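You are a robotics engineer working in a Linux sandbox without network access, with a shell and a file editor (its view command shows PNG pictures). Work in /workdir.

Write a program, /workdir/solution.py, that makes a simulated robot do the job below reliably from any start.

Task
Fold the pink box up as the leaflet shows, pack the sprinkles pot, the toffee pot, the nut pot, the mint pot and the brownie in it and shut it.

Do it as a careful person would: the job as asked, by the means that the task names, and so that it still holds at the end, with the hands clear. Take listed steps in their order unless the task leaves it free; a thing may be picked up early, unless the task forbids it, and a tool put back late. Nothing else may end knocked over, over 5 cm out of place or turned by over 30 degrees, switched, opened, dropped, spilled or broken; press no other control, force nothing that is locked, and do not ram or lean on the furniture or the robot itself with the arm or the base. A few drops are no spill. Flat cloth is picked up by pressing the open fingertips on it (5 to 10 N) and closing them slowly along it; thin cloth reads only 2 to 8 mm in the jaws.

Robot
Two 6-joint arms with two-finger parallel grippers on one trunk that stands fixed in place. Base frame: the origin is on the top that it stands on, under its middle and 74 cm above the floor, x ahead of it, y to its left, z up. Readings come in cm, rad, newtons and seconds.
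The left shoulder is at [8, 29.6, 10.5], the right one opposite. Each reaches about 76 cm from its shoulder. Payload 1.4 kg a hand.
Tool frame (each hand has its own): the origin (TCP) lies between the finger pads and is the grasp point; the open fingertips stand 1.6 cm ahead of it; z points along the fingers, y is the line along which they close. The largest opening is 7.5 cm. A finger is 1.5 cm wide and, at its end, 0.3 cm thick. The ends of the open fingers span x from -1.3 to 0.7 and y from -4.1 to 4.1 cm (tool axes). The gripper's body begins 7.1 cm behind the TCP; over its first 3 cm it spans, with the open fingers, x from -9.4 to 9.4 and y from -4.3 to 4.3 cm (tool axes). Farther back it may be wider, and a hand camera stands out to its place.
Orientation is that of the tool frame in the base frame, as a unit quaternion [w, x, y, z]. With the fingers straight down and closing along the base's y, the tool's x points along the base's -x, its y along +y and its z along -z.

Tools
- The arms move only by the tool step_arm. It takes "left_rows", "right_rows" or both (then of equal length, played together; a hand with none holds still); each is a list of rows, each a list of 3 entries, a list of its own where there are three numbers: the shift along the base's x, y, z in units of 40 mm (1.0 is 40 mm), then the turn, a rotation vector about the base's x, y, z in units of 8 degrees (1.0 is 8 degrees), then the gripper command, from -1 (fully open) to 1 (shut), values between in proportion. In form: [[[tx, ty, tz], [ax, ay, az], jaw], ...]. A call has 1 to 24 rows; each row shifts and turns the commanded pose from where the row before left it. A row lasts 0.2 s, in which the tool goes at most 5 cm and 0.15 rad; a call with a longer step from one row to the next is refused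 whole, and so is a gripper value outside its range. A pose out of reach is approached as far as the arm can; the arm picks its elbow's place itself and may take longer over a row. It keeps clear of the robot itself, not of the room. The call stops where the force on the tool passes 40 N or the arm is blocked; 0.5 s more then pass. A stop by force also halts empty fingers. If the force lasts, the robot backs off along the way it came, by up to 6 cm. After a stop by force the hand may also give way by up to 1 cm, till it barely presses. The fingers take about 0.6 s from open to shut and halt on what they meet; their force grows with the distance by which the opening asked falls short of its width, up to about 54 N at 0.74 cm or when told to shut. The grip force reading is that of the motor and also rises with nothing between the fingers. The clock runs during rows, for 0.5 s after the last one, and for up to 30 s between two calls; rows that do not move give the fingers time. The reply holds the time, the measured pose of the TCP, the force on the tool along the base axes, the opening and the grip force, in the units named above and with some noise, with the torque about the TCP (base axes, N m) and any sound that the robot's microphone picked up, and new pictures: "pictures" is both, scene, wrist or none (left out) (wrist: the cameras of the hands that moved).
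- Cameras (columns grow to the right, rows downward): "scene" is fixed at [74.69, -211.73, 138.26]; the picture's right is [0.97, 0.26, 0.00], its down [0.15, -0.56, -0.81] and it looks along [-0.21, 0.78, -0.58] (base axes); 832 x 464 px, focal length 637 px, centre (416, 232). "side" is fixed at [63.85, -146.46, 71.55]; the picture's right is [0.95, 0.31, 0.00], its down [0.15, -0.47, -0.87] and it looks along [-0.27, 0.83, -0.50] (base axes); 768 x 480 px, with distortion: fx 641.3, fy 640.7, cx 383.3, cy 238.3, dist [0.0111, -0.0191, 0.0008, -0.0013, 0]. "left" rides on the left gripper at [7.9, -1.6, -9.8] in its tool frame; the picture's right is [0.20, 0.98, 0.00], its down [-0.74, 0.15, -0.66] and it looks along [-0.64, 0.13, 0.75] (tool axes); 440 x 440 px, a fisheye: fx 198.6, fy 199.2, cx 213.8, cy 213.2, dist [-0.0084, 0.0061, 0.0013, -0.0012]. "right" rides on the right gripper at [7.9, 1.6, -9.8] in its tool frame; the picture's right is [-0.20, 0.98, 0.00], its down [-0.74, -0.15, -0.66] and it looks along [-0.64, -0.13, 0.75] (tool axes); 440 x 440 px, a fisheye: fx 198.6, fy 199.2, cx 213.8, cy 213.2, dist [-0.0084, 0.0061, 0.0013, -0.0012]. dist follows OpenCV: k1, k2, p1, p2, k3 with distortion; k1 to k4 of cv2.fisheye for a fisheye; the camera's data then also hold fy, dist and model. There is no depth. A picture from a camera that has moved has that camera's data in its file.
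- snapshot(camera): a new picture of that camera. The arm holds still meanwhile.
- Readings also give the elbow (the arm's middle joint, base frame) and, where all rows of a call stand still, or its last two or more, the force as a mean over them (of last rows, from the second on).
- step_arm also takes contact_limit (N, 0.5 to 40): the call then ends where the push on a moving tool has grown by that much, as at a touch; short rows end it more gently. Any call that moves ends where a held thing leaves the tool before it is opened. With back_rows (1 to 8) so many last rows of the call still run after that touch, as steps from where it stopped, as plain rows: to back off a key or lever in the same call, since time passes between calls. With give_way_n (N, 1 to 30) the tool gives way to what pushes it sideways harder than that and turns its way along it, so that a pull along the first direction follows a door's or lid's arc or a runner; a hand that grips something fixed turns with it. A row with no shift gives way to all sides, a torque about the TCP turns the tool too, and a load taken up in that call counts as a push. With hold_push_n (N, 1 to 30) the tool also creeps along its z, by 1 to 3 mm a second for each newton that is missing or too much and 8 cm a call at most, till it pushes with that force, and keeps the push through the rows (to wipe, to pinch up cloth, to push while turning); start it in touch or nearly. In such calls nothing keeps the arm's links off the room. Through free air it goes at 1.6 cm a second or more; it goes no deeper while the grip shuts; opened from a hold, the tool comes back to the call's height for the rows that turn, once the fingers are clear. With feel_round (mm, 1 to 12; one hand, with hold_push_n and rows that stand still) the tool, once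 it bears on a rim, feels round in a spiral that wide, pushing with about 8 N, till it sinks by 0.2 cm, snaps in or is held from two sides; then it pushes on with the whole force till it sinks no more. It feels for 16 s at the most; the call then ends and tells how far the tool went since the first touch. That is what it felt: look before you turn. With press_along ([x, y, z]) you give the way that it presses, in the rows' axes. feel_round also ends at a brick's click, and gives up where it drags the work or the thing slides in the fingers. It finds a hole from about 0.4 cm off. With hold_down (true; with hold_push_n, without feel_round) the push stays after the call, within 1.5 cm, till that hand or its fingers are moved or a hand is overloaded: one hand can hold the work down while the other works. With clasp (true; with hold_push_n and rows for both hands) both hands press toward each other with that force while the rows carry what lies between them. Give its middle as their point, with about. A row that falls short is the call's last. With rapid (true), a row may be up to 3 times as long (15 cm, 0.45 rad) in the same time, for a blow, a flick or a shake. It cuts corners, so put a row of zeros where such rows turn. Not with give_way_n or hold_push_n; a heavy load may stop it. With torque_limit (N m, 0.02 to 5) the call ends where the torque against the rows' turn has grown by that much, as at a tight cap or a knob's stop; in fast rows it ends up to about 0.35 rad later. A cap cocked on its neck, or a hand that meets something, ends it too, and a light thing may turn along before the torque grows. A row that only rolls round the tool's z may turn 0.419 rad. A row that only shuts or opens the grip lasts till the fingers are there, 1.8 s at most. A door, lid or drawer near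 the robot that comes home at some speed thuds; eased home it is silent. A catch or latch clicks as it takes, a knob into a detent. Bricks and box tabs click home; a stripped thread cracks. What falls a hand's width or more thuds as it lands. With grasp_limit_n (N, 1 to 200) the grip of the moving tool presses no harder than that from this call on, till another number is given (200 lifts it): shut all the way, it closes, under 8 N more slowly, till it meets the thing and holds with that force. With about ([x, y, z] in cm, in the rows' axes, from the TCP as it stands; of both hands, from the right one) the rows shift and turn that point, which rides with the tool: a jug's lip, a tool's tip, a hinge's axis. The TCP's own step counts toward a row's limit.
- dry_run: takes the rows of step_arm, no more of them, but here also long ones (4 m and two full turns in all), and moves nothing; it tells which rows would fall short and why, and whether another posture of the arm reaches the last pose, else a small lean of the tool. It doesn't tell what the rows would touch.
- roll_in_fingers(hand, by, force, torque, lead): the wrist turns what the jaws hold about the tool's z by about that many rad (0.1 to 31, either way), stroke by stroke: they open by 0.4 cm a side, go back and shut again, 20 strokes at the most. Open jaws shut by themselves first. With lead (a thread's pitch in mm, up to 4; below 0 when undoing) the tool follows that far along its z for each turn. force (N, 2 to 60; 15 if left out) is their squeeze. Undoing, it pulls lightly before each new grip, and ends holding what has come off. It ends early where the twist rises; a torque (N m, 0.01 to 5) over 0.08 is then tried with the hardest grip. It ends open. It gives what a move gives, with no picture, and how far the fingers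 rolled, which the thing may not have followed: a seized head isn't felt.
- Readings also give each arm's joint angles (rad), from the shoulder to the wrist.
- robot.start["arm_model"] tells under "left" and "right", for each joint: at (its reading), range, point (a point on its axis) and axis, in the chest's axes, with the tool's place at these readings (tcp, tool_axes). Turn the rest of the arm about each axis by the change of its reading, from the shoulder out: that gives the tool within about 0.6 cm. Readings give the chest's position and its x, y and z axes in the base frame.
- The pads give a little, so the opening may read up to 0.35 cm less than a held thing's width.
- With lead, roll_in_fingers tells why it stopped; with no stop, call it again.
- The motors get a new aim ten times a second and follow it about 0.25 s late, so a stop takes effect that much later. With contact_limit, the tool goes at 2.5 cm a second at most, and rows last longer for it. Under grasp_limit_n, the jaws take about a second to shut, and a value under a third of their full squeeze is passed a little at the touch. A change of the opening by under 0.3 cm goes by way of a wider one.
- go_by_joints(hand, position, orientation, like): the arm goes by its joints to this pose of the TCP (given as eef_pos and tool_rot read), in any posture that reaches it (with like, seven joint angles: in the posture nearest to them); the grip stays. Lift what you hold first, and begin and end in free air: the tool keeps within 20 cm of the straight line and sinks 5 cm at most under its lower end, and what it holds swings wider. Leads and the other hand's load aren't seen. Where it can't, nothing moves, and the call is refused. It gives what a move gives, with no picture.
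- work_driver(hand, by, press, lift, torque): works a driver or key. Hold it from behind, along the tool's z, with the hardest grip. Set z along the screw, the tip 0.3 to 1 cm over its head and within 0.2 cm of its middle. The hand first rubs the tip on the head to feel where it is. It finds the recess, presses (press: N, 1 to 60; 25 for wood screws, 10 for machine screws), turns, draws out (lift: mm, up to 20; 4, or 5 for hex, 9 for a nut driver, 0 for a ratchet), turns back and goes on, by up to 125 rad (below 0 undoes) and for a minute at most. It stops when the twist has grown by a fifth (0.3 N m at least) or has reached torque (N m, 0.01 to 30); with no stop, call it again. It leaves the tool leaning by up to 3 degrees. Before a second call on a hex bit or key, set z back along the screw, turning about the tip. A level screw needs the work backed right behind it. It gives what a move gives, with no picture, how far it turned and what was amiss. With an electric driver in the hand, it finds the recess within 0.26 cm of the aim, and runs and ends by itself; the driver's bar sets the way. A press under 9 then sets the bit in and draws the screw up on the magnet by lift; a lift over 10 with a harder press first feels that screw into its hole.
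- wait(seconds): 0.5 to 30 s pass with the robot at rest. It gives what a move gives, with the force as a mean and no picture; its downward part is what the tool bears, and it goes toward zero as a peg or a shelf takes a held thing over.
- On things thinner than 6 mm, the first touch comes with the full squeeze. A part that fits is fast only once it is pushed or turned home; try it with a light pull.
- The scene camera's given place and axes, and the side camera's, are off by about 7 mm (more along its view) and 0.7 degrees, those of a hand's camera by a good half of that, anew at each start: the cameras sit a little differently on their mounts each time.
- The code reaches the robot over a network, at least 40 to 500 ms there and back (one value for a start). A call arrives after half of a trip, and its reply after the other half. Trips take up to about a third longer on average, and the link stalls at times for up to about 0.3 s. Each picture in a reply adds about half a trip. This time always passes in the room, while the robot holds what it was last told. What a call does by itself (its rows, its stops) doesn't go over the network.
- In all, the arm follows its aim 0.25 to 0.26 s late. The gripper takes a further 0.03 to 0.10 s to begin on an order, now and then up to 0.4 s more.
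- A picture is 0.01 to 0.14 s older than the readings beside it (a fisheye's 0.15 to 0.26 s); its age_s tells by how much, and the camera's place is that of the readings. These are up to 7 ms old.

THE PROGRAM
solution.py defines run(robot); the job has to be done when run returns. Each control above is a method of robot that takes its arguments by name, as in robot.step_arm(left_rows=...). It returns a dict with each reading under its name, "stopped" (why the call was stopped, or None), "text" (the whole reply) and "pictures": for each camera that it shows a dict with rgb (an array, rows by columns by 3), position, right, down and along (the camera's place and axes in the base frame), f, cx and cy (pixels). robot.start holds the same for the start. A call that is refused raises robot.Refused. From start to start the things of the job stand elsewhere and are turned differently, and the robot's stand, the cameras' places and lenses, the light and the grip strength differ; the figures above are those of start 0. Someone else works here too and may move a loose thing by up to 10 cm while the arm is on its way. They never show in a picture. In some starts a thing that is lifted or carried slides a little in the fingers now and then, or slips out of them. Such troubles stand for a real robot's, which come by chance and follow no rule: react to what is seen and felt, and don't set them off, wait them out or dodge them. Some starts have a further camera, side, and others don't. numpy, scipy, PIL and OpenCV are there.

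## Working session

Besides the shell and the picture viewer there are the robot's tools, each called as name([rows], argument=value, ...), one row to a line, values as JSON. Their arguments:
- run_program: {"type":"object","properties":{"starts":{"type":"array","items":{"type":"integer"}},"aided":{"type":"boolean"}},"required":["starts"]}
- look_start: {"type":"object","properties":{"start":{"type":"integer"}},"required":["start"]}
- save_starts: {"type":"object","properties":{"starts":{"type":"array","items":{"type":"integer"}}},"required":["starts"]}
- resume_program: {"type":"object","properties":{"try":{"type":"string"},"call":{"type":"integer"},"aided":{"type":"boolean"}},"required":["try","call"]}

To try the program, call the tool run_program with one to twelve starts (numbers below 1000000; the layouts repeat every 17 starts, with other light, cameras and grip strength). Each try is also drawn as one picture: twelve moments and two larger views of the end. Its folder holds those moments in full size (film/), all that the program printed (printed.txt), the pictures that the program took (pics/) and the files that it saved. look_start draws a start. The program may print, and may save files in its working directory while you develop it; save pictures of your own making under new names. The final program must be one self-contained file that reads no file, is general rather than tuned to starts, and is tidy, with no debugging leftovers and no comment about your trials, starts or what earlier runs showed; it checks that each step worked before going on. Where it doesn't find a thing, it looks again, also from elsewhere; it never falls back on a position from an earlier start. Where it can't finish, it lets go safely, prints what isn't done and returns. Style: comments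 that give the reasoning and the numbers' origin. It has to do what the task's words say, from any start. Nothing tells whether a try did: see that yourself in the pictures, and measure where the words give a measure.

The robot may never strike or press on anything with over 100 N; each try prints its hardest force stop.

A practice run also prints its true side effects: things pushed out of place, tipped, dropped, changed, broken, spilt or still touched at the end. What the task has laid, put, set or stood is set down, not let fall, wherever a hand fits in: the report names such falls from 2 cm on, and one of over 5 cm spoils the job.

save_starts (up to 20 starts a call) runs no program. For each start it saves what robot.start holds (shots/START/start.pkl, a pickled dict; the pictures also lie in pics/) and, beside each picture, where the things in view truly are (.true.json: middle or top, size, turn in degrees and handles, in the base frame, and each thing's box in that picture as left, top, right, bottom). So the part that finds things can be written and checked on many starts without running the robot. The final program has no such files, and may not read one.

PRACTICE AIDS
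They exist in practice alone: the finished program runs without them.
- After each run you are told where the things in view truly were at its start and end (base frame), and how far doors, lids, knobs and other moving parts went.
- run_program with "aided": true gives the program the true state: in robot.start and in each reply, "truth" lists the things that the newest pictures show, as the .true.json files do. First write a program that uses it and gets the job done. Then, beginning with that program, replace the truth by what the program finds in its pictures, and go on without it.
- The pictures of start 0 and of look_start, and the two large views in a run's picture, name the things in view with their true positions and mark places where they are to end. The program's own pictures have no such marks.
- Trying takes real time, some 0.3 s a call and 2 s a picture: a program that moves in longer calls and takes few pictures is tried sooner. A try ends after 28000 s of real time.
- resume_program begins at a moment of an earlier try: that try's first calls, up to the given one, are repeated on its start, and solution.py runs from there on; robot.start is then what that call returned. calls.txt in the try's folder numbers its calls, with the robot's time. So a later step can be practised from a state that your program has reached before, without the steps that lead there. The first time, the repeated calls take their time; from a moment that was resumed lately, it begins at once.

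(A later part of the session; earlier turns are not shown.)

```bash
cd /workdir && cat src/40_lid.py src/50_job.py dev/e4.py dev/e5.py dev/common.py dev/hooks.py dev/mock.py; cat b.sh p.sh t.sh s.sh
```

```text
# ---------------------------------------------------------------- the lid
FAR = place(78, -11, 48)


def tilt_back(box, degrees):
    """Steps that stand the tray up on its back wall by so much, and put it down again."""
    # With the crease off the table only the lid's end bears on it, and the pads can hold the small torque.
    up = [tipped(box, 9.15, -a) for a in np.linspace(0, degrees, 10)]
    up = [(c + min(1.2, 0.4 * k) * Z, B) for k, (c, B) in enumerate(up)]
    return [up[1:], up[-2::-1]]


def fold_edge(h, name):
    """Clamp a wing or the flap while the lid stands off the table, take the lid down and fold it over."""
    at, axis = axis_of(name); out = np.cross(Z, axis); flat = dict(back=0, lid=0)
    first, top = (max(40, h.angles['back'] + h.angles['lid'] + 20), 124) if name == 'flap' else (32, 142)
    def pose(grip, a): return h.on('lid', *astride(name, *grip, a, a, CARD), **flat)
    def path(grip):
        crease = at + grip[0] * axis
        lift = h.on('lid', crease, np.eye(3))[0] - h.at(crease)
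        q, Q = pose(grip, first); normal = h.dir(rot(axis, first) @ Z)
        edge = h.on(name, crease + WIDTH[name[:4]] * out - CARD / 2 * Z, Q)[0]
        start = q + lift; start = start + normal * ((edge - start) @ normal - 0.6 + gap / 2) + 0.3 * Q[:, 2]
        return [(start - 4 * Q[:, 2], Q), (start, Q), (q + lift, Q)] + [pose(grip, a) for a in np.linspace(first + 25, top, 8)]
    gap = 4.5; spots = (0, 3, -3) if name == 'flap' else (26 * axis[1], 28 * axis[1])
    ways = [path((along, pitch, cam)) for along in spots for pitch in (0, 15, -15, 25, -25, 33, -33) for cam in (1, -1)]
    before, start, shut, *way = ways[best(h, ways)]
    h.travel(*before, gap, over=9, grasp_limit_n=200); h.settle(before[0] + before[1][:, 2], before[1], within=0.2)
    h.go(*start, speed=1.5, trimmed=True); PEEK(h)
    h.move([((start[0] + shut[0]) / 2, start[1], 2.2), (*shut, 0)], speed=0.5, rest=2, grasp_limit_n=40, trimmed=True); PEEK(h)
    h.move([(*w, 0) for w in way], turn=6, trimmed=True); PEEK(h)
    h.move([(*w, 0) for w in way[-2:0:-1]], turn=6, trimmed=True)
    h.go(None, None, 3, grasp_limit_n=200, trimmed=True); h.withdraw(6); PEEK(h)
    look(h, 24, 13, **{name: (0.53 * top, 30, 0)}, back=(8, 20), lid=(0,))

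# ---------------------------------------------------------------- the job
def side_walls(h):
    # The ear that lies about 36 cm from the shoulder is the easier to reach; it is the handle that takes the blank to its place.
    def trouble(ear): return abs(np.linalg.norm((ear - SHOULDER)[:2]) - 36) + 2 * max(0, 13 - h.off_leaflet(ear))
    first = min((-1, 1), key=lambda side: trouble(h.at(side * 11, -12, 0)))
    for side in (first, -first):
        for _ in range(4):
            if pinch_ear(h, side) > 15: break
        else: raise GiveUp('an ear cannot be lifted')
        lift_side(h, side, WALLS if side == first else None)
    for side in (-1, 1): fold_side(h, side)


def ears(h, g):
    carry(h, between(h.box(), EARS)); look(h, -2, moved=(1.5, 3), sideL=(75,), sideR=(75,))
    hold_down(g, h, 2, 28)
    for side, end in ((-1, 1), (1, 1), (-1, -1), (1, -1)): fold_ear(h, side, end, 174)
    let_go(g)


def front_wall(h, g):
    to = place(52, -2, 37)
    carry(h, between(h.box(), to, 3), [tipped(to, -9.15, a) for a in (10, 20, 30, 46)], [tipped(to, -9.15, a) for a in (30, 15, 0)], spots=(-5.5,), depth=3.5)
    look(h, -4, moved=(1.5, 4), sideL=(72,), sideR=(72,), front=(15, 0))
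    carry(h, between(h.box(), FRONT)); look(h, -6, moved=(1.5, 3), sideL=(72,), sideR=(72,))
    SAVE('f', h, g); roll(h, g)


def roll(h, g):
    call_helper(g, h, 6, 8); hold = SideHold(g)
    h.study([glance(h, -2, -13, 13, 60, over=11)], (0.5, 1), sideR=(70,))
    square_side(h, -1)
    roll_front(h, hold)
    h.expect(1.5, front=90, top=85, inner=95, sideL=89, sideR=89, earFL=90, earFR=90)
    print('   clicks', seat_tabs(h))
    g.withdraw(4, 5, 4); g.draw_in()
    h.expect(0.3, front=89.5, top=89, inner=91, sideL=89.5, sideR=89.5, earFL=90, earFR=90)
def job(robot):
    robot=Counted(robot); h=find_blank(robot); g=h.other
    things=park(h); print(things); PEEK(h,'scene')
    print('TRUE',[(n[:3],round(.707*(t['centre'][0]-t['centre'][1]),1),round(.707*(t['centre'][0]+t['centre'][1]),1),t['tilt']) for n,t in robot.truth.items() if n.endswith(' pot') or n=='brownie'])
    SAVE('a',h,g,things=things)
    look(h,-4,9); side_walls(h); SAVE('b',h,g)
    ears(h,g); SAVE('c',h,g)
    front_wall(h,g); SAVE('d',h,g)
def job(robot):
    h,g=LOAD(robot,'065_start26/state_d.pkl'); h.expect(3,earBR=81,earBL=91)
    look(h,-3)
    carry(h,between(h.box(),EARS)); look(h,0,moved=(1.5,3))
    hold_down(g,h,2,28)
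    fold_ear(h,1,1,178)
    let_go(g)
    SAVE('a',h,g)
    carry(h,between(h.box(),place(68,-8,45))+between(place(68,-8,45),FAR),*tilt_back(FAR,67),spots=(-3,-1,-5),depth=3.3); PEEK(h)
    look(h,20,15,moved=(1.5,3),back=(30,15,45),lid=(0,))
    SAVE('b',h,g)
    for name in ('wingL','wingR','flap'): TRY(h,fold_edge,name)
    SAVE('c',h,g)
    for name,spots in (('flap',((0,0),(3,0),(-3,0))),('wingL',((0,23),(0,26))),('wingR',((0,23),(0,26)))):
        if h.angles[name]>45: TRY(h,flatten,name,spots); look(h,24,13,**{name:(92,70)},back=(5,20))
    SAVE('d',h,g)
def down(h,pitch=0,lean=0,roll=0):
    """fingers down, camera toward the lid; pitch: tips away from the lid; lean: tips toward box +x"""
    return rot(h.dir(0,-1,0),lean)@rot(h.dir(-1,0,0),pitch)@frame(-Z,h.dir(Y))@rot(Z,roll)
def calibrate(h):
    views=[]
    for x,y,z,pi,le,ro in [(0,0,12,5,0,0),(0,-12,8,20,0,0),(6,0,6,10,25,0),(0,-8,7,5,0,70),(-8,-2,5,25,-25,0),(0,-8,6,10,0,-60),(0,4,5,-10,0,0),(0,-4,18,30,0,0)]:
        h.go(h.at(x,y,z),down(h,pi,le,ro),rest=0)
        v=h.view(); views.append(v)
        if len(views)==1: h.learn_mount(views)
        h.study([v],(0,0))
    h.learn_mount(views)
def run(robot):
    try: job(robot)
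    except (Stopped,GiveUp) as e:
        import traceback; builtins.print('ABORT',repr(e)[:200]); print('ABORT',repr(e)[:200],[f'{f.name}:{f.lineno}' for f in traceback.extract_tb(e.__traceback__)][1:])

# ======== development hooks
import pickle, sys, os, time
np.set_printoptions(precision=2,suppress=True,linewidth=200)
import builtins
def print(*a,**k):
    if 'MOCK' in globals(): builtins.print(*a,**k)
    else:
        with open('log.txt','a') as f: builtins.print(*a,file=f,**k)
class Counted:
    def __init__(s,robot,n=0): s.robot=robot; s.n=n; s.start=robot.start; s.Refused=robot.Refused; s.truth={}; s.note(robot.start)
    def note(s,r):
        s.fresh=[t['name'] for t in r.get('truth') or []]
        for t in r.get('truth') or []: s.truth[t['name']]=t
    def __getattr__(s,k):
        f=getattr(s.robot,k)
        def g(**kw):
            s.n+=1; r=f(**kw); s.note(r); return r
        return g
def where():
    f=sys._getframe(2)
    while f.f_code.co_name in ('move','go','trim','fit','look','travel','settle','glance','draw_in','track','withdraw','press'): f=f.f_back
    return f'{f.f_code.co_name}:{f.f_lineno}'
def CHECK(h,steps):
    if steps:
        c=min((h.off_other(p,R),k) for k,(p,R,g) in enumerate(steps))
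        if c[0]<3: print('   !! other arm',round(c[0],1),'row',c[1],'of',len(steps),h.name,where())
    m=[margin(p,R) for p,R,g in steps]
    if m and min(m)<0.02: i=int(np.argmin(m)); print('   !! margin',round(min(m),2),'row',i,'of',len(m),where(),joints(*steps[i][:2])[0])
    worst=(99,)
    for k,(p,R,g) in enumerate(steps):
        H=np.vstack([HULL,[(4+a,b,-16.6) for a in(-4,4) for b in (-4,4)],[(x,y,-8) for x in (-9.4,-6,-3) for y in (-4.3,0,4.3)]]); H[H[:,2]>0,1]*=((g or h.opening)/2+.3)/4.3
        d=h.off_leaflet(H@R.T+p); P=(H@R.T+p)@h.M; i=d.argmin(); worst=min(worst,(round(d[i],1),k,str(H[i]),round(P[i]@table(1,0)),round(P[i]@table(0,1)),round(P[i,2])))
    if worst[0]<1.5: print('   !! leaflet',*worst,'of',len(steps),h.name,where())
    if THINGS and steps and not where().startswith('move_thing'):
        def near(p,R,g):
            H=np.vstack([FINGERS[::6]+np.sign(FINGERS[::6]*Y)*(g or 0)/2,[(x,y,z) for x in np.linspace(-9.4,2,7) for y in (-4.3,0,4.3) for z in (-7.1,-10)],[(x,1.6,-9.5) for x in (5,7,10)],[(4+a,b,z) for a in(-4,0,4) for b in (-4,0,4) for z in (-12,-16.6,-20)]])@R.T+p
            return min(off_thing(H@h.M,t).min() for t in THINGS)
        c=min(near(*q) for q in steps)
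        if c<1.2: print('   !! thing',round(c,1),h.name,where())
    def low(p,R,g):
        H=HULL.copy(); k=H[:,2]>0; H[k,1]*=(g/2+.3)/4.3; return p[2]+(H@R[2]).min()
    if steps and min(low(*q) for q in steps)<-2.8: print('   !! low',round(min(low(*q) for q in steps),2),where())
LOG=[]
def SHOW(h):
    LOG.append((h.cmd,h.read_p,h.read_R,h.force,h.M[1,1]*h.M@np.array(h.reply[h.name+'_torque']),h.reply['stopped']))
    if type(h.robot.robot).__name__!='Mock': pickle.dump(LOG,open('moves.pkl','wb'))
    r=h.reply; p,R=h.pose(); a,A=h.aim(); c,B=h.box()
    extra=[l[:150] for l in r['text'].split('\n') if l and not l.startswith(('left_','right_','chest','clock','stop','picture')) and 'allow a turn' not in l]
    print(f"#{h.robot.n}{h.name[0]} {where():15s} t={r['clock']:.0f} box{B.T@(p-c)} err{B.T@(p-a)} r{np.degrees(B.T@log(R@A.T)).round(1)} F{(B.T@h.force).round(0)} o={h.opening}/{h.gap:.2f} g={r[h.name+'_grip_force']} {(r['stopped'] or '')[:110]}",extra or '')
SHORT={'left side':'sideL','right side':'sideR','left front ear':'earFL','right front ear':'earFR','left back ear':'earBL','right back ear':'earBR','front wall':'front','wall top':'top','inner wall':'inner','back wall':'back','lid':'lid','lid flap':'flap','left lid wing':'wingL','right lid wing':'wingR'}
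def TRUTH(h):
    if not hasattr(h.robot,'fresh'): return ''
    out=[]
    for n in h.robot.fresh:
        t=h.robot.truth[n]
        if 'moves' in t and abs(t['now'])>1.4: out.append(f"{SHORT.get(n[9:],n)}={t['now']:.0f}")
        elif n=='pink box': out.append(f"BOX{t['centre']} {t['yaw']:.0f} tilt{t['tilt']}".replace(', ',','))
    return ' '.join(sorted(out))
def draw_fit(view,f,k=2):
    im=cv2.resize(view.rgb[...,::-1],None,fx=k,fy=k,interpolation=cv2.INTER_CUBIC).copy()
    if f:
        e=edge_points(view,f['R'],f['p'],f['angles']); hit=set(f['e']['k'][f['hit']])
        for uv,i in zip(e['uv'],e['k']):
            cv2.circle(im,tuple(np.round((uv+.5)*k*16-8).astype(int)),14,(0,255,0) if i in hit else (0,0,255),-1,cv2.LINE_AA,4)
    return im
def FIT(h,views,fits,free):
    sd=dict(zip(CREASES,np.degrees(np.sqrt(np.diag(h.P)[FOLDS])))); A=h.angles
    print(f"#{h.robot.n}    fit {h.name[0]}",' '.join(f"{f['hit'][f['plain']].sum()}/{f['plain'].sum()}+{f['hit'][~f['plain']].sum()}/{(~f['plain']).sum()}" if f else 'none' for f in fits),f"box{h.x[BOX][:2].round(1)} {math.degrees(h.x[17]):.1f}",' '.join(f"{n}={A[n]:.0f}~{sd[n]:.1f}" for n in free),'| T:',TRUTH(h))
    if type(h.robot.robot).__name__!='Mock': cv2.imwrite(f'fit{h.robot.n:03d}.jpg',np.hstack([draw_fit(v,f,1.4) for v,f in zip(views,fits)]))
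THINGS=[]
def SAVE(tag,*hands,things=None):
    if things is not None: THINGS[:]=things
    d=[{k:v for k,v in h.__dict__.items() if k not in('robot','reply','other')} for h in hands]; robot=hands[0].robot
    more={'things':[(t.kind,t.p,t.turn,t.score) for t in THINGS]}
    if type(robot.robot).__name__!='Mock': pickle.dump((robot.n,d,more),open(f'state_{tag}.pkl','wb'))
    print(f'=== saved {tag} at call {robot.n}')
def LOAD(robot,path):
    n,d,more=pickle.loads(bytes.fromhex(STATES[path])); robot=Counted(robot,n)
    if isinstance(d,dict): d=[d]
    THINGS[:]=[Thing(*t) for t in more.get('things',[])]
    hands=[Hand(robot,d[0]['name']),Hand(robot,'left' if d[0]['name']=='right' else 'right')]
    for h,e in zip(hands,d):
        if 'angles' in e:
            h.x[:18]=e.pop('x'); h.P[:18,:18]=e.pop('P'); h.expect(0.1,**e.pop('angles'))
        h.__dict__.update(e)
    hands[0].other,hands[1].other=hands[1],hands[0]
    return hands
def BEGIN(robot):
    robot=Counted(robot); t=robot.truth['pink box']; h=Hand(robot,'right' if t['centre'][1]<0 else 'left')
    m=h.M[1,1]; h.x[BOX]=t['centre'][0],m*t['centre'][1],math.radians(t['yaw'] if m>0 else 180-t['yaw']); return h
def PEEK(h,cam='side'):
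    r=h.robot.snapshot(camera=cam); print(f'#{h.robot.n}    peek',TRUTH(h))
def TIPS(h,w):
    p,R=h.pose(); c,B=h.box()
    def tips(p,R,g): return np.array([B.T@(p+REACH*R[:,2]+k*g/2*R[:,1]-c) for k in(-1,1)])
    T=tips(p,R,h.opening); print('      tips',*T.round(1),'off',*(T-tips(*w)).round(1))
def TRY(h,f,*a,**k):
    try: return f(h,*a,**k)
    except Stopped as e:
        print('FAILED',f.__name__,a,str(e)[:100]); PEEK(h); h.go(None,None,5,grasp_limit_n=200,may_stop=True); h.withdraw(3,5,may_stop=True)
import sys,copy; sys.path.insert(0,'dev'); sys.path.insert(0,'.')
import numpy as np, cam
from scipy.spatial.transform import Rotation as Rot
import io,contextlib,solution
class Mock:
    mock=1
    class Refused(Exception): pass
    def __init__(s,n,box=None):
        s.start=cam.start(n); s.start['truth']=list(cam.truth(n).values()); s.r=dict(s.start); s.r['text']=''; s.r['stopped']=None
        if box:
            for t in s.start['truth']:
                if t['name']=='pink box': t['centre']=[box[0],box[1],0.2]; t['yaw']=box[2]
    def step_arm(s,**kw):
        s.r=dict(s.r)
        for h in ('left','right'):
            for t,a,j in kw.get(h+'_rows') or []:
                assert np.linalg.norm(t)*4<=5 and np.linalg.norm(a)*8<=8.59,(t,a)
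                s.r[h+'_eef_pos']=list(np.array(s.r[h+'_eef_pos'])+4*np.array(t))
                q=s.r[h+'_tool_rot']; q=(Rot.from_rotvec(np.radians(a)*8)*Rot.from_quat([q[1],q[2],q[3],q[0]])).as_quat()
                s.r[h+'_tool_rot']=[q[3],q[0],q[1],q[2]]; s.r[h+'_opening']=max(0.25,round((1-j)*3.75,2)); s.r[h+'_grip_force']=10
                if j==1 and kw.get('grasp_limit_n') in (8,12): s.r[h+'_opening']=4.7
        return s.r
    def snapshot(s,**kw): return s.r
    def wait(s,**kw): return s.r
def study(s,views,moved=None,**unsure):
    s.expect(**{n:g[0] for n,g in unsure.items()}); return [dict(hit=np.ones(300,bool),plain=np.ones(300,bool),score=300) for v in views]
solution.Hand.study=study; solution.Hand.learn_mount=lambda s,v:None
solution.MOCK=1
THINGS=[solution.Thing('pot' if n.endswith('pot') else n,np.array(t['centre']),t['yaw'],1) for n,t in cam.truth(int(sys.argv[1])).items() if n.endswith(' pot') or n=='brownie']
LEAF={0:(34.5,22.8,-47),4:(26.3,21.4,-39),5:(28.2,24.9,-47),6:(40.1,24.2,-47),9:(42.2,17.2,-37),12:(38,23.5,-45),16:(33.8,21.4,-49),3:(38,23.5,-41)}
def fl(h,views):
    a,b,y=LEAF.get(int(sys.argv[1])%17,(36,22,-45)); h.leaflet=solution.table(a,b),solution.rot(solution.Z,y),21.3
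solution.find_leaflet=fl; solution.bare=lambda h,v,p,t:p@solution.table(0,1)<17 or p@solution.table(1,0)<20
solution.spot=lambda h,views,c,half,most,**k:[t if half>20 else copy.copy(t) for t in THINGS if np.abs(t.p[:2]-np.array(c)[:2]).max()<half]
solution.pink_places=lambda views,a,box,cm,deg:[(np.array([*T['centre'][:2],0]),solution.rot(solution.Z,T['yaw']))] if not a else [box]
T=cam.truth(int(sys.argv[1]))['pink box']
L0=solution.LOAD
def LOAD(robot,path):
    hands=L0(robot,path); r=robot.r
    for h in hands:
        r[h.name+'_eef_pos']=list(h.M@h.cmd[0]); q=Rot.from_matrix(h.M@h.cmd[1]@h.M).as_quat(); r[h.name+'_tool_rot']=[q[3],*q[:3]]
    for h in hands: h.read(r)
    return hands
solution.LOAD=LOAD
f=io.StringIO()
try:
    with contextlib.redirect_stdout(f): solution.run(Mock(int(sys.argv[1]),list(map(float,sys.argv[2:])) or None))
finally:
    for l in f.getvalue().split('\n'):
        if '!!' in l or 'ABORT' in l or l.startswith(('plan','   room')): print(l)
print('mock done')
cat src/[0-8]*.py dev/hooks.py dev/common.py $1 > solution.py
python3 - $1 <<'P'
import re,sys
open('solution.py','a').write('\nSTATES='+repr({p:open('runs/'+p,'rb').read().hex() for p in re.findall(r"LOAD\(robot,'([^']+)'",open(sys.argv[1]).read())})+'\n')
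P
d=${D:-$(ls -td runs/* | head -1)}; echo $d; date +%T; cut -c1-${1:-220} $d/log.txt
sh p.sh 400 | sed 's/ [a-z_]*:\([0-9]*\) *t=[0-9]*/ \1/; s/  */ /g; s/box\[.*F\[/F[/; s/BOX.*tilt0//; s/earB.=[0-9]* //g; s/ off .*//; s/#[0-9]* peek//; s/\. / /g; s/\.\]/]/' | grep -v "follow\|!!" | paste -sd' ' | sed 's/ #\([0-9]*\)/\n#\1/g; s/  */ /g' | cut -c1-${1:-190}
sh r.sh | sed 's/tips .*\] \[\(.*\)\] off .*\] \[/tip \1 [/; s/ follow/ f/; s/!! other arm [0-9. ]* [a-z_]*:[0-9]*//'
```

```bash
cd /workdir && cat src/10_vision.py
```

```text
# ---------------------------------------------------------------- cameras
class Camera:
    """A picture with its lens; R (columns: right, down, along) and p place it."""
    def __init__(s, pic):
        s.rgb = pic['rgb']; s.pic = pic
        s.p = np.array(pic['position'], float)
        u, _, vt = np.linalg.svd(np.stack([pic['right'], pic['down'], pic['along']], 1).astype(float))
        s.R = u @ vt
        s.f = np.array([pic['f'], pic.get('fy', pic['f'])]); s.c = np.array([pic['cx'], pic['cy']])
        s.model = pic.get('model'); s.k = pic.get('dist')
    def lens(s, Q):
        x, y, z = Q[..., 0], Q[..., 1], Q[..., 2]
        if s.model == 'fisheye':
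            r = np.hypot(x, y) + 1e-9; t = np.arctan2(r, z); k = s.k; t2 = np.minimum(t * t, 2.0)
            g = t * (1 + t2 * (k[0] + t2 * (k[1] + t2 * (k[2] + t2 * k[3])))) / r
            a, b = x * g, y * g
        else:
            z = np.maximum(z, 1e-3); a, b = x / z, y / z
            if s.model == 'radial':
                k1, k2, p1, p2, k3 = s.k; r2 = np.minimum(a * a + b * b, 1.5); g = 1 + r2 * (k1 + r2 * (k2 + r2 * k3))
                a, b = a * g + 2 * p1 * a * b + p2 * (r2 + 2 * a * a), b * g + p1 * (r2 + 2 * b * b) + 2 * p2 * a * b
        return np.stack([a, b], -1) * s.f + s.c
    def project(s, P): return s.lens((np.asarray(P, float) - s.p) @ s.R)
    def local_rays(s, uv):
        want = (np.asarray(uv, float) - s.c) / s.f; ab = want.copy()
        for _ in range(6):
            if s.model == 'fisheye':
                t = np.linalg.norm(ab, axis=-1, keepdims=True) + 1e-9
                Q = np.concatenate([ab / t * np.sin(t), np.cos(t)], -1)
            else:
                Q = np.concatenate([ab, np.ones_like(ab[..., :1])], -1)
            ab += want - (s.lens(Q) - s.c) / s.f
        return Q / np.linalg.norm(Q, axis=-1, keepdims=True)
    def rays(s, uv): return s.local_rays(uv) @ s.R.T
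    def on_plane(s, uv, z):
        d = s.rays(uv); return s.p + d * ((z - s.p[2]) / d[..., 2:3])
def sample(img, uv):
    uv = np.asarray(uv, np.float32); sh = uv.shape[:-1]; uv = uv.reshape(-1, 2)
    n = len(uv); pad = -n % 256
    m = np.vstack([uv, np.zeros((pad, 2), np.float32)]).reshape(-1, 256, 2)
    out = cv2.remap(img, m[..., 0], m[..., 1], cv2.INTER_LINEAR, borderMode=cv2.BORDER_REPLICATE)
    return out.reshape(n + pad, -1)[:n].reshape(sh + img.shape[2:])
# ---------------------------------------------------------------- the blank
# Box frame: origin on the table under the middle of the base, +y toward the lid, z up.
CARD = 0.3
def make_panels():
    """name -> (parent, point on the crease, direction from the crease to the free edge, outline)."""
    def both(half): return half + [(-x, y) for x, y in half[::-1]]
    P = {'base': (None, None, None, both([(8.65, -9.15), (8.65, 9.15)])),
         'front': ('base', (0, -9.15), (0, -1), both([(8.65, -14.27), (8.65, -9.15)])),
         'top': ('front', (0, -14.27), (0, -1), both([(8.3, -14.94), (8.35, -14.27)])),
         'inner': ('top', (0, -14.94), (0, -1), both([(3.05, -19.8), (3.1, -20.1), (6.3, -20.1), (6.35, -19.8), (8.05, -19.8), (8.3, -14.94)])),
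         'back': ('base', (0, 9.15), (0, 1), both([(8.65, 9.15), (8.65, 14.28)])),
         'lid': ('back', (0, 14.28), (0, 1), both([(8.25, 14.28), (8.25, 31.6)])),
         'flap': ('lid', (0, 31.6), (0, 1), both([(7.75, 31.6), (7.0, 35.8)]))}
    for s, n in ((-1, 'L'), (1, 'R')):
        def m(points): return [(s * x, y) for x, y in points]
        P['side' + n] = ('base', (s * 8.65, 0), (s, 0), m([(8.65, -8.8), (13.8, -8.8), (13.8, 8.8), (8.65, 8.8)]))
        for e, w in ((-1, 'earF'), (1, 'earB')):
            P[w + n] = ('side' + n, (0, e * 8.8), (0, e), m([(9.05, e * 8.8), (13.6, e * 8.8), (13.6, e * 12.75), (12.65, e * 14.72), (9.05, e * 14.72)]))
        P['wing' + n] = ('lid', (s * 8.25, 0), (s, 0), m([(8.25, 14.85), (9.0, 15.0), (10.0, 15.65), (10.8, 16.5), (11.8, 18.0), (12.6, 19.6), (12.6, 29.3), (8.25, 31.0)]))
    return P
PANELS = make_panels()
NAMES = list(PANELS)
CREASES = NAMES[1:]
SLOTS = [[(s * 2.92, -8.73), (s * 6.53, -8.73), (s * 6.53, -8.28), (s * 2.92, -8.28)] for s in (-1, 1)]
GRID, CORNER = 20, np.array([-15.0, -21.0])
def make_map():
    ids = np.full((58 * GRID, 30 * GRID), -1, np.int16)
    for i, poly in [(i, PANELS[n][3]) for i, n in enumerate(NAMES)] + [(-1, q) for q in SLOTS]:
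        cv2.fillPoly(ids, [np.round((np.array(poly) - CORNER) * GRID).astype(np.int32)], i)
    return ids
ID_MAP = make_map()
def panel_at(xy):
    ij = np.round(np.clip((np.asarray(xy) - CORNER) * GRID, 0, np.array(ID_MAP.shape[::-1]) - 1)).astype(int)
    return ID_MAP[ij[..., 1], ij[..., 0]]
def make_edges(step=0.45):
    """Points along every outline: panel, place, outward normal, kind (0 cut, 1 crease, 2 slit)."""
    out = []
    for i, poly, hole in [(i, PANELS[n][3], False) for i, n in enumerate(NAMES)] + [(0, q, True) for q in SLOTS]:
        poly = np.array(poly, float); nxt = np.roll(poly, -1, 0)
        turn = np.sign(np.sum(poly[:, 0] * nxt[:, 1] - poly[:, 1] * nxt[:, 0])) * (-1 if hole else 1)
        for a, b in zip(poly, nxt):
            L = np.linalg.norm(b - a)
            if L < 0.4: continue
            n = turn * np.array([b[1] - a[1], a[0] - b[0]]) / L; k = max(1, int(L / step))
            for t in (np.arange(k) + 0.5) / k:
                q = a + (b - a) * t; j = panel_at(q + 0.1 * n)
                if j >= 0:
                    if PANELS[NAMES[j]][0] == NAMES[i] and 'top' not in (NAMES[i], NAMES[j]): out.append([i, *q, *n, 1])
                else: out.append([i, *q, *n, 0])
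    out = np.array(out)
    return out[:, 0].astype(int), out[:, 1:3], out[:, 3:5], out[:, 5].astype(int)
E_PANEL, E_XY, E_NORMAL, E_KIND = make_edges()
def axis_of(name):
    _, at, out, _ = PANELS[name]
    return np.array([*at, CARD / 2]), np.array([out[1], -out[0], 0.0])
def placements(angles):
    """Rotation and shift of each panel (flat place -> box frame) for these crease angles in degrees."""
    Rs, ts = [np.eye(3)], [np.zeros(3)]
    for name in NAMES[1:]:
        k = NAMES.index(PANELS[name][0]); at, ax = axis_of(name); H = rot(ax, angles.get(name, 0.0))
        Rs.append(Rs[k] @ H); ts.append(Rs[k] @ (at - H @ at) + ts[k])
    return np.array(Rs), np.array(ts)
def first_hit(Rs, ts, eye, d):
    """Distance along the rays d to the nearest card face, and its panel (-1: none)."""
    o = np.einsum('kji,kj->ki', Rs, eye - ts); dl = np.einsum('kji,nj->kni', Rs, d)
    dz = np.where(np.abs(dl[..., 2]) < 1e-6, 1e-6, dl[..., 2]); best = np.full(dz.shape, np.inf)
    for face in (0.0, CARD / 2, CARD):
        t = (face - o[:, 2:3]) / dz
        hit = (t > 0) & (panel_at(o[:, None, :2] + t[..., None] * dl[..., :2]) == np.arange(len(Rs))[:, None])
        best = np.where(hit, np.minimum(best, t), best)
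    t = best.min(0)
    return t, np.where(np.isfinite(t), best.argmin(0), -1)
def descendants(name):
    out = [name]
    for n in NAMES:
        if PANELS[n][0] in out: out.append(n)
    return [NAMES.index(n) for n in out]
class View(Camera):
    def __init__(s, pic):
        super().__init__(pic)
        im = s.rgb.astype(np.float32); h, w = im.shape[:2]
        s.light = cv2.GaussianBlur(im.mean(2), (0, 0), 0.7)
        s.pink = cv2.GaussianBlur(im[..., 0] + im[..., 2] - 2 * im[..., 1], (0, 0), 0.8)
        # Colour ratios do not change with the light's strength.
        r, g, b = np.moveaxis(np.log(cv2.GaussianBlur(im, (0, 0), 1.2) + 6), 2, 0)
        s.rose, s.yellow = r + b - 2 * g, r + g - 2 * b
        s.open = np.zeros((h, w), np.uint8)
        if s.model == 'fisheye': cv2.circle(s.open, tuple(np.round(s.c).astype(int)), 214, 1, -1)
        else: s.open[:] = 1
        s.open[:2] = s.open[-2:] = 0; s.open[:, :2] = s.open[:, -2:] = 0
        s.open = s.open.astype(np.float32)
    def block(s, polygons):
        for poly in polygons: cv2.fillPoly(s.open, [np.round(poly).astype(np.int32)], 0)
def edge_points(view, R, p, angles):
    """The model's edges as the camera (R, p in the box frame) would see them."""
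    Rs, ts = placements(angles); Rk, tk = Rs[E_PANEL], ts[E_PANEL]
    eye = np.einsum('nji,nj->ni', Rk, p - tk); above = eye[:, 2] > CARD / 2
    # Where a cut along the flutes shows, the pink ends at the far face of the card; a cut across them is not pink.
    facing = (np.sum((eye[:, :2] - E_XY) * E_NORMAL, 1) > 0) & (E_KIND == 0) & (np.abs(E_NORMAL[:, 0]) < 0.7)
    flat = np.column_stack([E_XY, np.where(above ^ facing, CARD, 0.0)])
    P = np.einsum('nij,nj->ni', Rk, flat) + tk
    along = np.einsum('nij,nj->ni', Rk[:, :, :2], E_NORMAL[:, ::-1] * [-1, 1])
    mid = np.einsum('nij,nj->ni', Rk, np.column_stack([E_XY - 0.3 * E_NORMAL, np.full(len(P), CARD / 2)])) + tk
    uv = view.lens((P - p) @ R); tang = view.lens((P + 0.1 * along - p) @ R) - uv
    size = np.linalg.norm(tang, axis=1) + 1e-9
    n = tang[:, ::-1] * [-1, 1] / size[:, None]
    n *= np.where(np.sum(n * (view.lens((mid - p) @ R) - uv), 1) > 0, -1, 1)[:, None]
    dist = np.linalg.norm(P - p, axis=1)
    seen = (sample(view.open, uv) > 0.99) & (((P - p) @ R)[:, 2] > 0.2 * dist) & (size > 0.12)
    k = np.flatnonzero(seen)
    near, who = first_hit(Rs, ts, p, view.local_rays(uv[k] - 1.0 * n[k]) @ R.T)
    far, behind = first_hit(Rs, ts, p, view.local_rays(uv[k] + 1.5 * n[k]) @ R.T)
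    ok = (who == E_PANEL[k]) & ((E_KIND[k] == 1) | (far > dist[k] + 0.2))
    k, behind = k[ok], behind[ok]
    return dict(k=k, P=P[k], uv=uv[k], n=n[k], behind=behind, Rs=Rs, ts=ts, dist=dist[k])
def search(view, e, reach, fine):
    """Offset along each normal to the best edge in the picture, and its weight."""
    step = 0.5 if reach < 6 else 1.0; s = np.arange(-reach - 3, reach + 3 + 1e-6, step); m = int(round(3 / step))
    uv = e['uv'][:, None] + s[None, :, None] * e['n'][:, None]
    pink, light, free = sample(view.pink, uv), sample(view.light, uv), sample(view.open, uv)
    def at(a, d): d = int(round(d / step)); return a[:, m + d:a.shape[1] - m + d]
    free = np.minimum(at(free, -2), at(free, 2)) > 0.99
    inside = at(light, -2) + 8
    kind = E_KIND[e['k']]; cut = (kind == 0) & (e['behind'] < 0)
    score = np.zeros_like(inside)
    score[cut] = ((at(pink, -1) - at(pink, 1)) / np.maximum(at(pink, -3), 15) * (at(pink, -2) / inside > 0.18) * (at(pink, 3) < 0.7 * at(pink, -3)))[cut] / 0.5
    if fine:
        both = (at(pink, -2) / inside > 0.18) & (at(pink, 2) / (at(light, 2) + 8) > 0.18)
        crease = kind == 1; over = (kind == 0) & ~cut
        score[crease] = ((at(light, -3) + at(light, 3) - 2 * at(light, 0)) / inside * both)[crease] / 0.12
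        score[over] = (np.abs(at(light, -1) - at(light, 1)) / inside * both)[over] / 0.08
    score *= free; off = s[m:len(s) - m]
    i = np.argmax(np.minimum(score, 1.5) * (1 - 0.3 * (off / reach) ** 2) + 0.01 * score, 1); row = np.arange(len(i))
    i = np.clip(i, 1, len(off) - 2)
    for _ in range(3): i = np.clip(i + (score[row, i + 1] > score[row, i]) - (score[row, i - 1] > score[row, i]), 1, len(off) - 2)
    a, b, c = score[row, i - 1], score[row, i], score[row, i + 1]
    good = (b > 0.4) & (b >= a) & (b >= c)
    return off[i] + step * 0.5 * (a - c) / np.minimum(a - 2 * b + c, -1e-6) * good, np.where(good, np.minimum(b, 1), 0) * np.where(cut, 1, 0.6)
def fit_card(view, R, p, cov, angles, reaches):
    """Camera pose in the box frame and crease angles that lay the model on the picture; cov is their spread beforehand."""
    angles = dict(angles); names = CREASES; x = np.zeros(6 + len(names)); prior = np.linalg.inv(cov)
    for reach in reaches:
        e = edge_points(view, R, p, angles)
        if len(e['k']) < 8: return None
        d, w = search(view, e, reach, reach < 6)
        Q = (e['P'] - p) @ R
        G = np.stack([np.sum((view.lens(Q + 0.01 * a) - e['uv']) * e['n'], 1) / 0.01 for a in np.eye(3)], 1) @ R.T
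        cols = [np.cross(G, e['P'] - p), -G]
        for n in names:
            k = NAMES.index(n); at, ax = axis_of(n)
            move = np.cross(e['Rs'][k] @ ax, e['P'] - e['Rs'][k] @ at - e['ts'][k])
            cols.append((np.sum(G * move, 1) * np.isin(E_PANEL[e['k']], descendants(n)))[:, None])
        J = np.hstack(cols); dx = np.zeros(len(x)); noise = max(reach / 8, 0.5)
        for wide in (6, 3, 2, 1.5, 1.2, 1.2):
            W = w / (1 + ((d - J @ dx) / (noise * wide)) ** 2) ** 2 / (2 * noise) ** 2
            A = J.T @ (J * W[:, None]) + prior
            dx = np.linalg.solve(A, J.T @ (W * d) - prior @ x)
        x += dx; R = exp(dx[:3]) @ R; p = p + dx[3:6]
        for n, a in zip(names, dx[6:]): angles[n] = angles.get(n, 0.0) + math.degrees(a)
    res = d - J @ dx; hit = (w > 0) & (np.abs(res) < 1.2)
    # An outline against the table nearly always shows; a crease or an edge against other card often does not.
    plain = (E_KIND[e['k']] == 0) & (e['behind'] < 0)
    score = np.where(plain, np.where(hit, 1.0, -1.0), np.where(hit, 0.6, -0.25)).sum()
    return dict(R=R, p=p, angles=angles, e=e, res=res, hit=hit, plain=plain, score=score, cov=np.linalg.inv(A), x=x)
def hand_outline(opening, view, tool_R, tool_p, grow=0.45):
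    """Picture polygons that the hand itself covers."""
    out = []
    def px(P): return view.project(np.array(P, float) @ tool_R.T + tool_p)
    for s in (-1, 1):
        h = opening / 2; pts = []
        for z, x0, x1, t in ((1.6 + grow, -1.3, 0.7, 0.3), (-1, -2.8, 1.0, 1.2), (-4, -5, 1.4, 2.2), (-7, -6, 1.8, 3.2)):
            pts += [(x, s * y, z) for x in (x0 - grow, x1 + grow) for y in (h - grow, h + t + grow)]
        out.append(cv2.convexHull(px(pts).astype(np.float32))[:, 0])
    out.append(np.array([(110, 285), (335, 275), (335, 350), (300, 440), (170, 440), (110, 345)]) - [214, 213] + view.c)
    return out
APEX = np.array([0.6, 0.15, 1.6])
def find_apex(view, guess):
    """The topmost point of the dark finger near this pixel, or None if the ground behind it is dark too."""
    k = 4; us, vs = np.meshgrid(np.arange(-22, 22, 1 / k), np.arange(-18, 26, 1 / k))
    patch = sample(view.light, np.stack([us, vs], -1) + guess)
    dark = np.percentile(patch[-10 * k:], 12); bright = np.percentile(patch[:8 * k], 40)
    if bright < 1.7 * dark + 10: return None
    n, label, stats, _ = cv2.connectedComponentsWithStats((patch < 0.6 * dark + 0.4 * bright).astype(np.uint8))
    if n < 2: return None
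    rows, cols = np.nonzero(label == 1 + np.argmax(stats[1:, 4]))
    top = rows < rows.min() + 2 * k
    if rows.min() == 0 or np.ptp(cols[top]) > 7 * k or np.ptp(cols[rows < rows.min() + 8 * k]) > 13 * k: return None
    return guess + [us[0, 0] + cols[top].mean() / k, vs[0, 0] + rows.min() / k]
```

```bash
cd /workdir; ls runs | tail -8; ls runs/066*/ runs/066*/pics | head -80; cat dev/mont.py; cat r.sh q.sh
```

```text
060_start26
060_start3
061_start3
062_start26
063_start26
064_start26
065_start26
066_start26
runs/066_start26/:
calls.txt
film
film.png
fit429.jpg
fit440.jpg
fit449.jpg
fit462.jpg
fit480.jpg
fit501.jpg
fit521.jpg
fit541.jpg
fit563.jpg
fit583.jpg
fit602.jpg
log.txt
moves.pkl
pics
printed.txt
solution.py
state_a.pkl
state_b.pkl
state_c.pkl
state_d.pkl

runs/066_start26/pics:
483_right.json
483_right.png
487_right.json
487_right.png
495_right.json
495_right.png
498_right.json
498_right.png
503_left.json
503_left.png
505_left.json
505_left.png
508_left.json
508_left.png
514_side.json
514_side.png
516_side.json
516_side.png
519_right.json
519_right.png
521_right.json
521_right.png
535_side.json
535_side.png
537_right.json
537_right.png
540_right.json
540_right.png
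547_side.json
547_side.png
549_side.json
549_side.png
553_side.json
553_side.png
557_side.json
557_side.png
559_right.json
559_right.png
562_right.json
562_right.png
568_side.json
568_side.png
570_side.json
570_side.png
573_side.json
573_side.png
577_side.json
577_side.png
580_right.json
580_right.png
583_right.json
583_right.png
590_side.json
590_side.png
import sys,cv2,numpy as np,glob
# usage: mont.py out cols scale files...
out,cols,k=sys.argv[1],int(sys.argv[2]),float(sys.argv[3]); fs=sys.argv[4:]
ims=[]
for f in fs:
    crop=None
    if '@' in f: f,c=f.split('@'); crop=list(map(int,c.split(',')))
    for g in sorted(glob.glob(f)):
        i=cv2.imread(g)
        if crop: i=i[crop[1]:crop[3],crop[0]:crop[2]]
        i=cv2.resize(i,None,fx=k,fy=k,interpolation=cv2.INTER_CUBIC if k>1 else cv2.INTER_AREA)
        cv2.putText(i,g.split('/')[-1][:-4],(3,14),0,0.5,(0,255,255),1); ims.append(i)
h=max(i.shape[0] for i in ims); w=max(i.shape[1] for i in ims)
ims=[cv2.copyMakeBorder(i,0,h-i.shape[0],0,w-i.shape[1],0) for i in ims]
while len(ims)%cols: ims.append(np.zeros_like(ims[0]))
cv2.imwrite(out,np.vstack([np.hstack(ims[r:r+cols]) for r in range(0,len(ims),cols)]))
sh q.sh 190 | sed 's/box\[.*F\[/F[/; s/ [a-z_]*:\([0-9]*\) t=[0-9]*/ \1/; s/#[0-9]* peek//' | paste -sd' ' | sed 's/ #\([0-9]*\)/\n#\1/g; s/  */ /g' | cut -c1-${1:-220}
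sh p.sh 260 | sed 's/earBL=[0-9]* //; s/earBR=[0-9]* //; s/tilt0 //; s/BOX.[^ ]* [0-9]* //; s/  */ /g; s/\. / /g; s/\.\]/]/g' | cut -c1-${1:-170}
```

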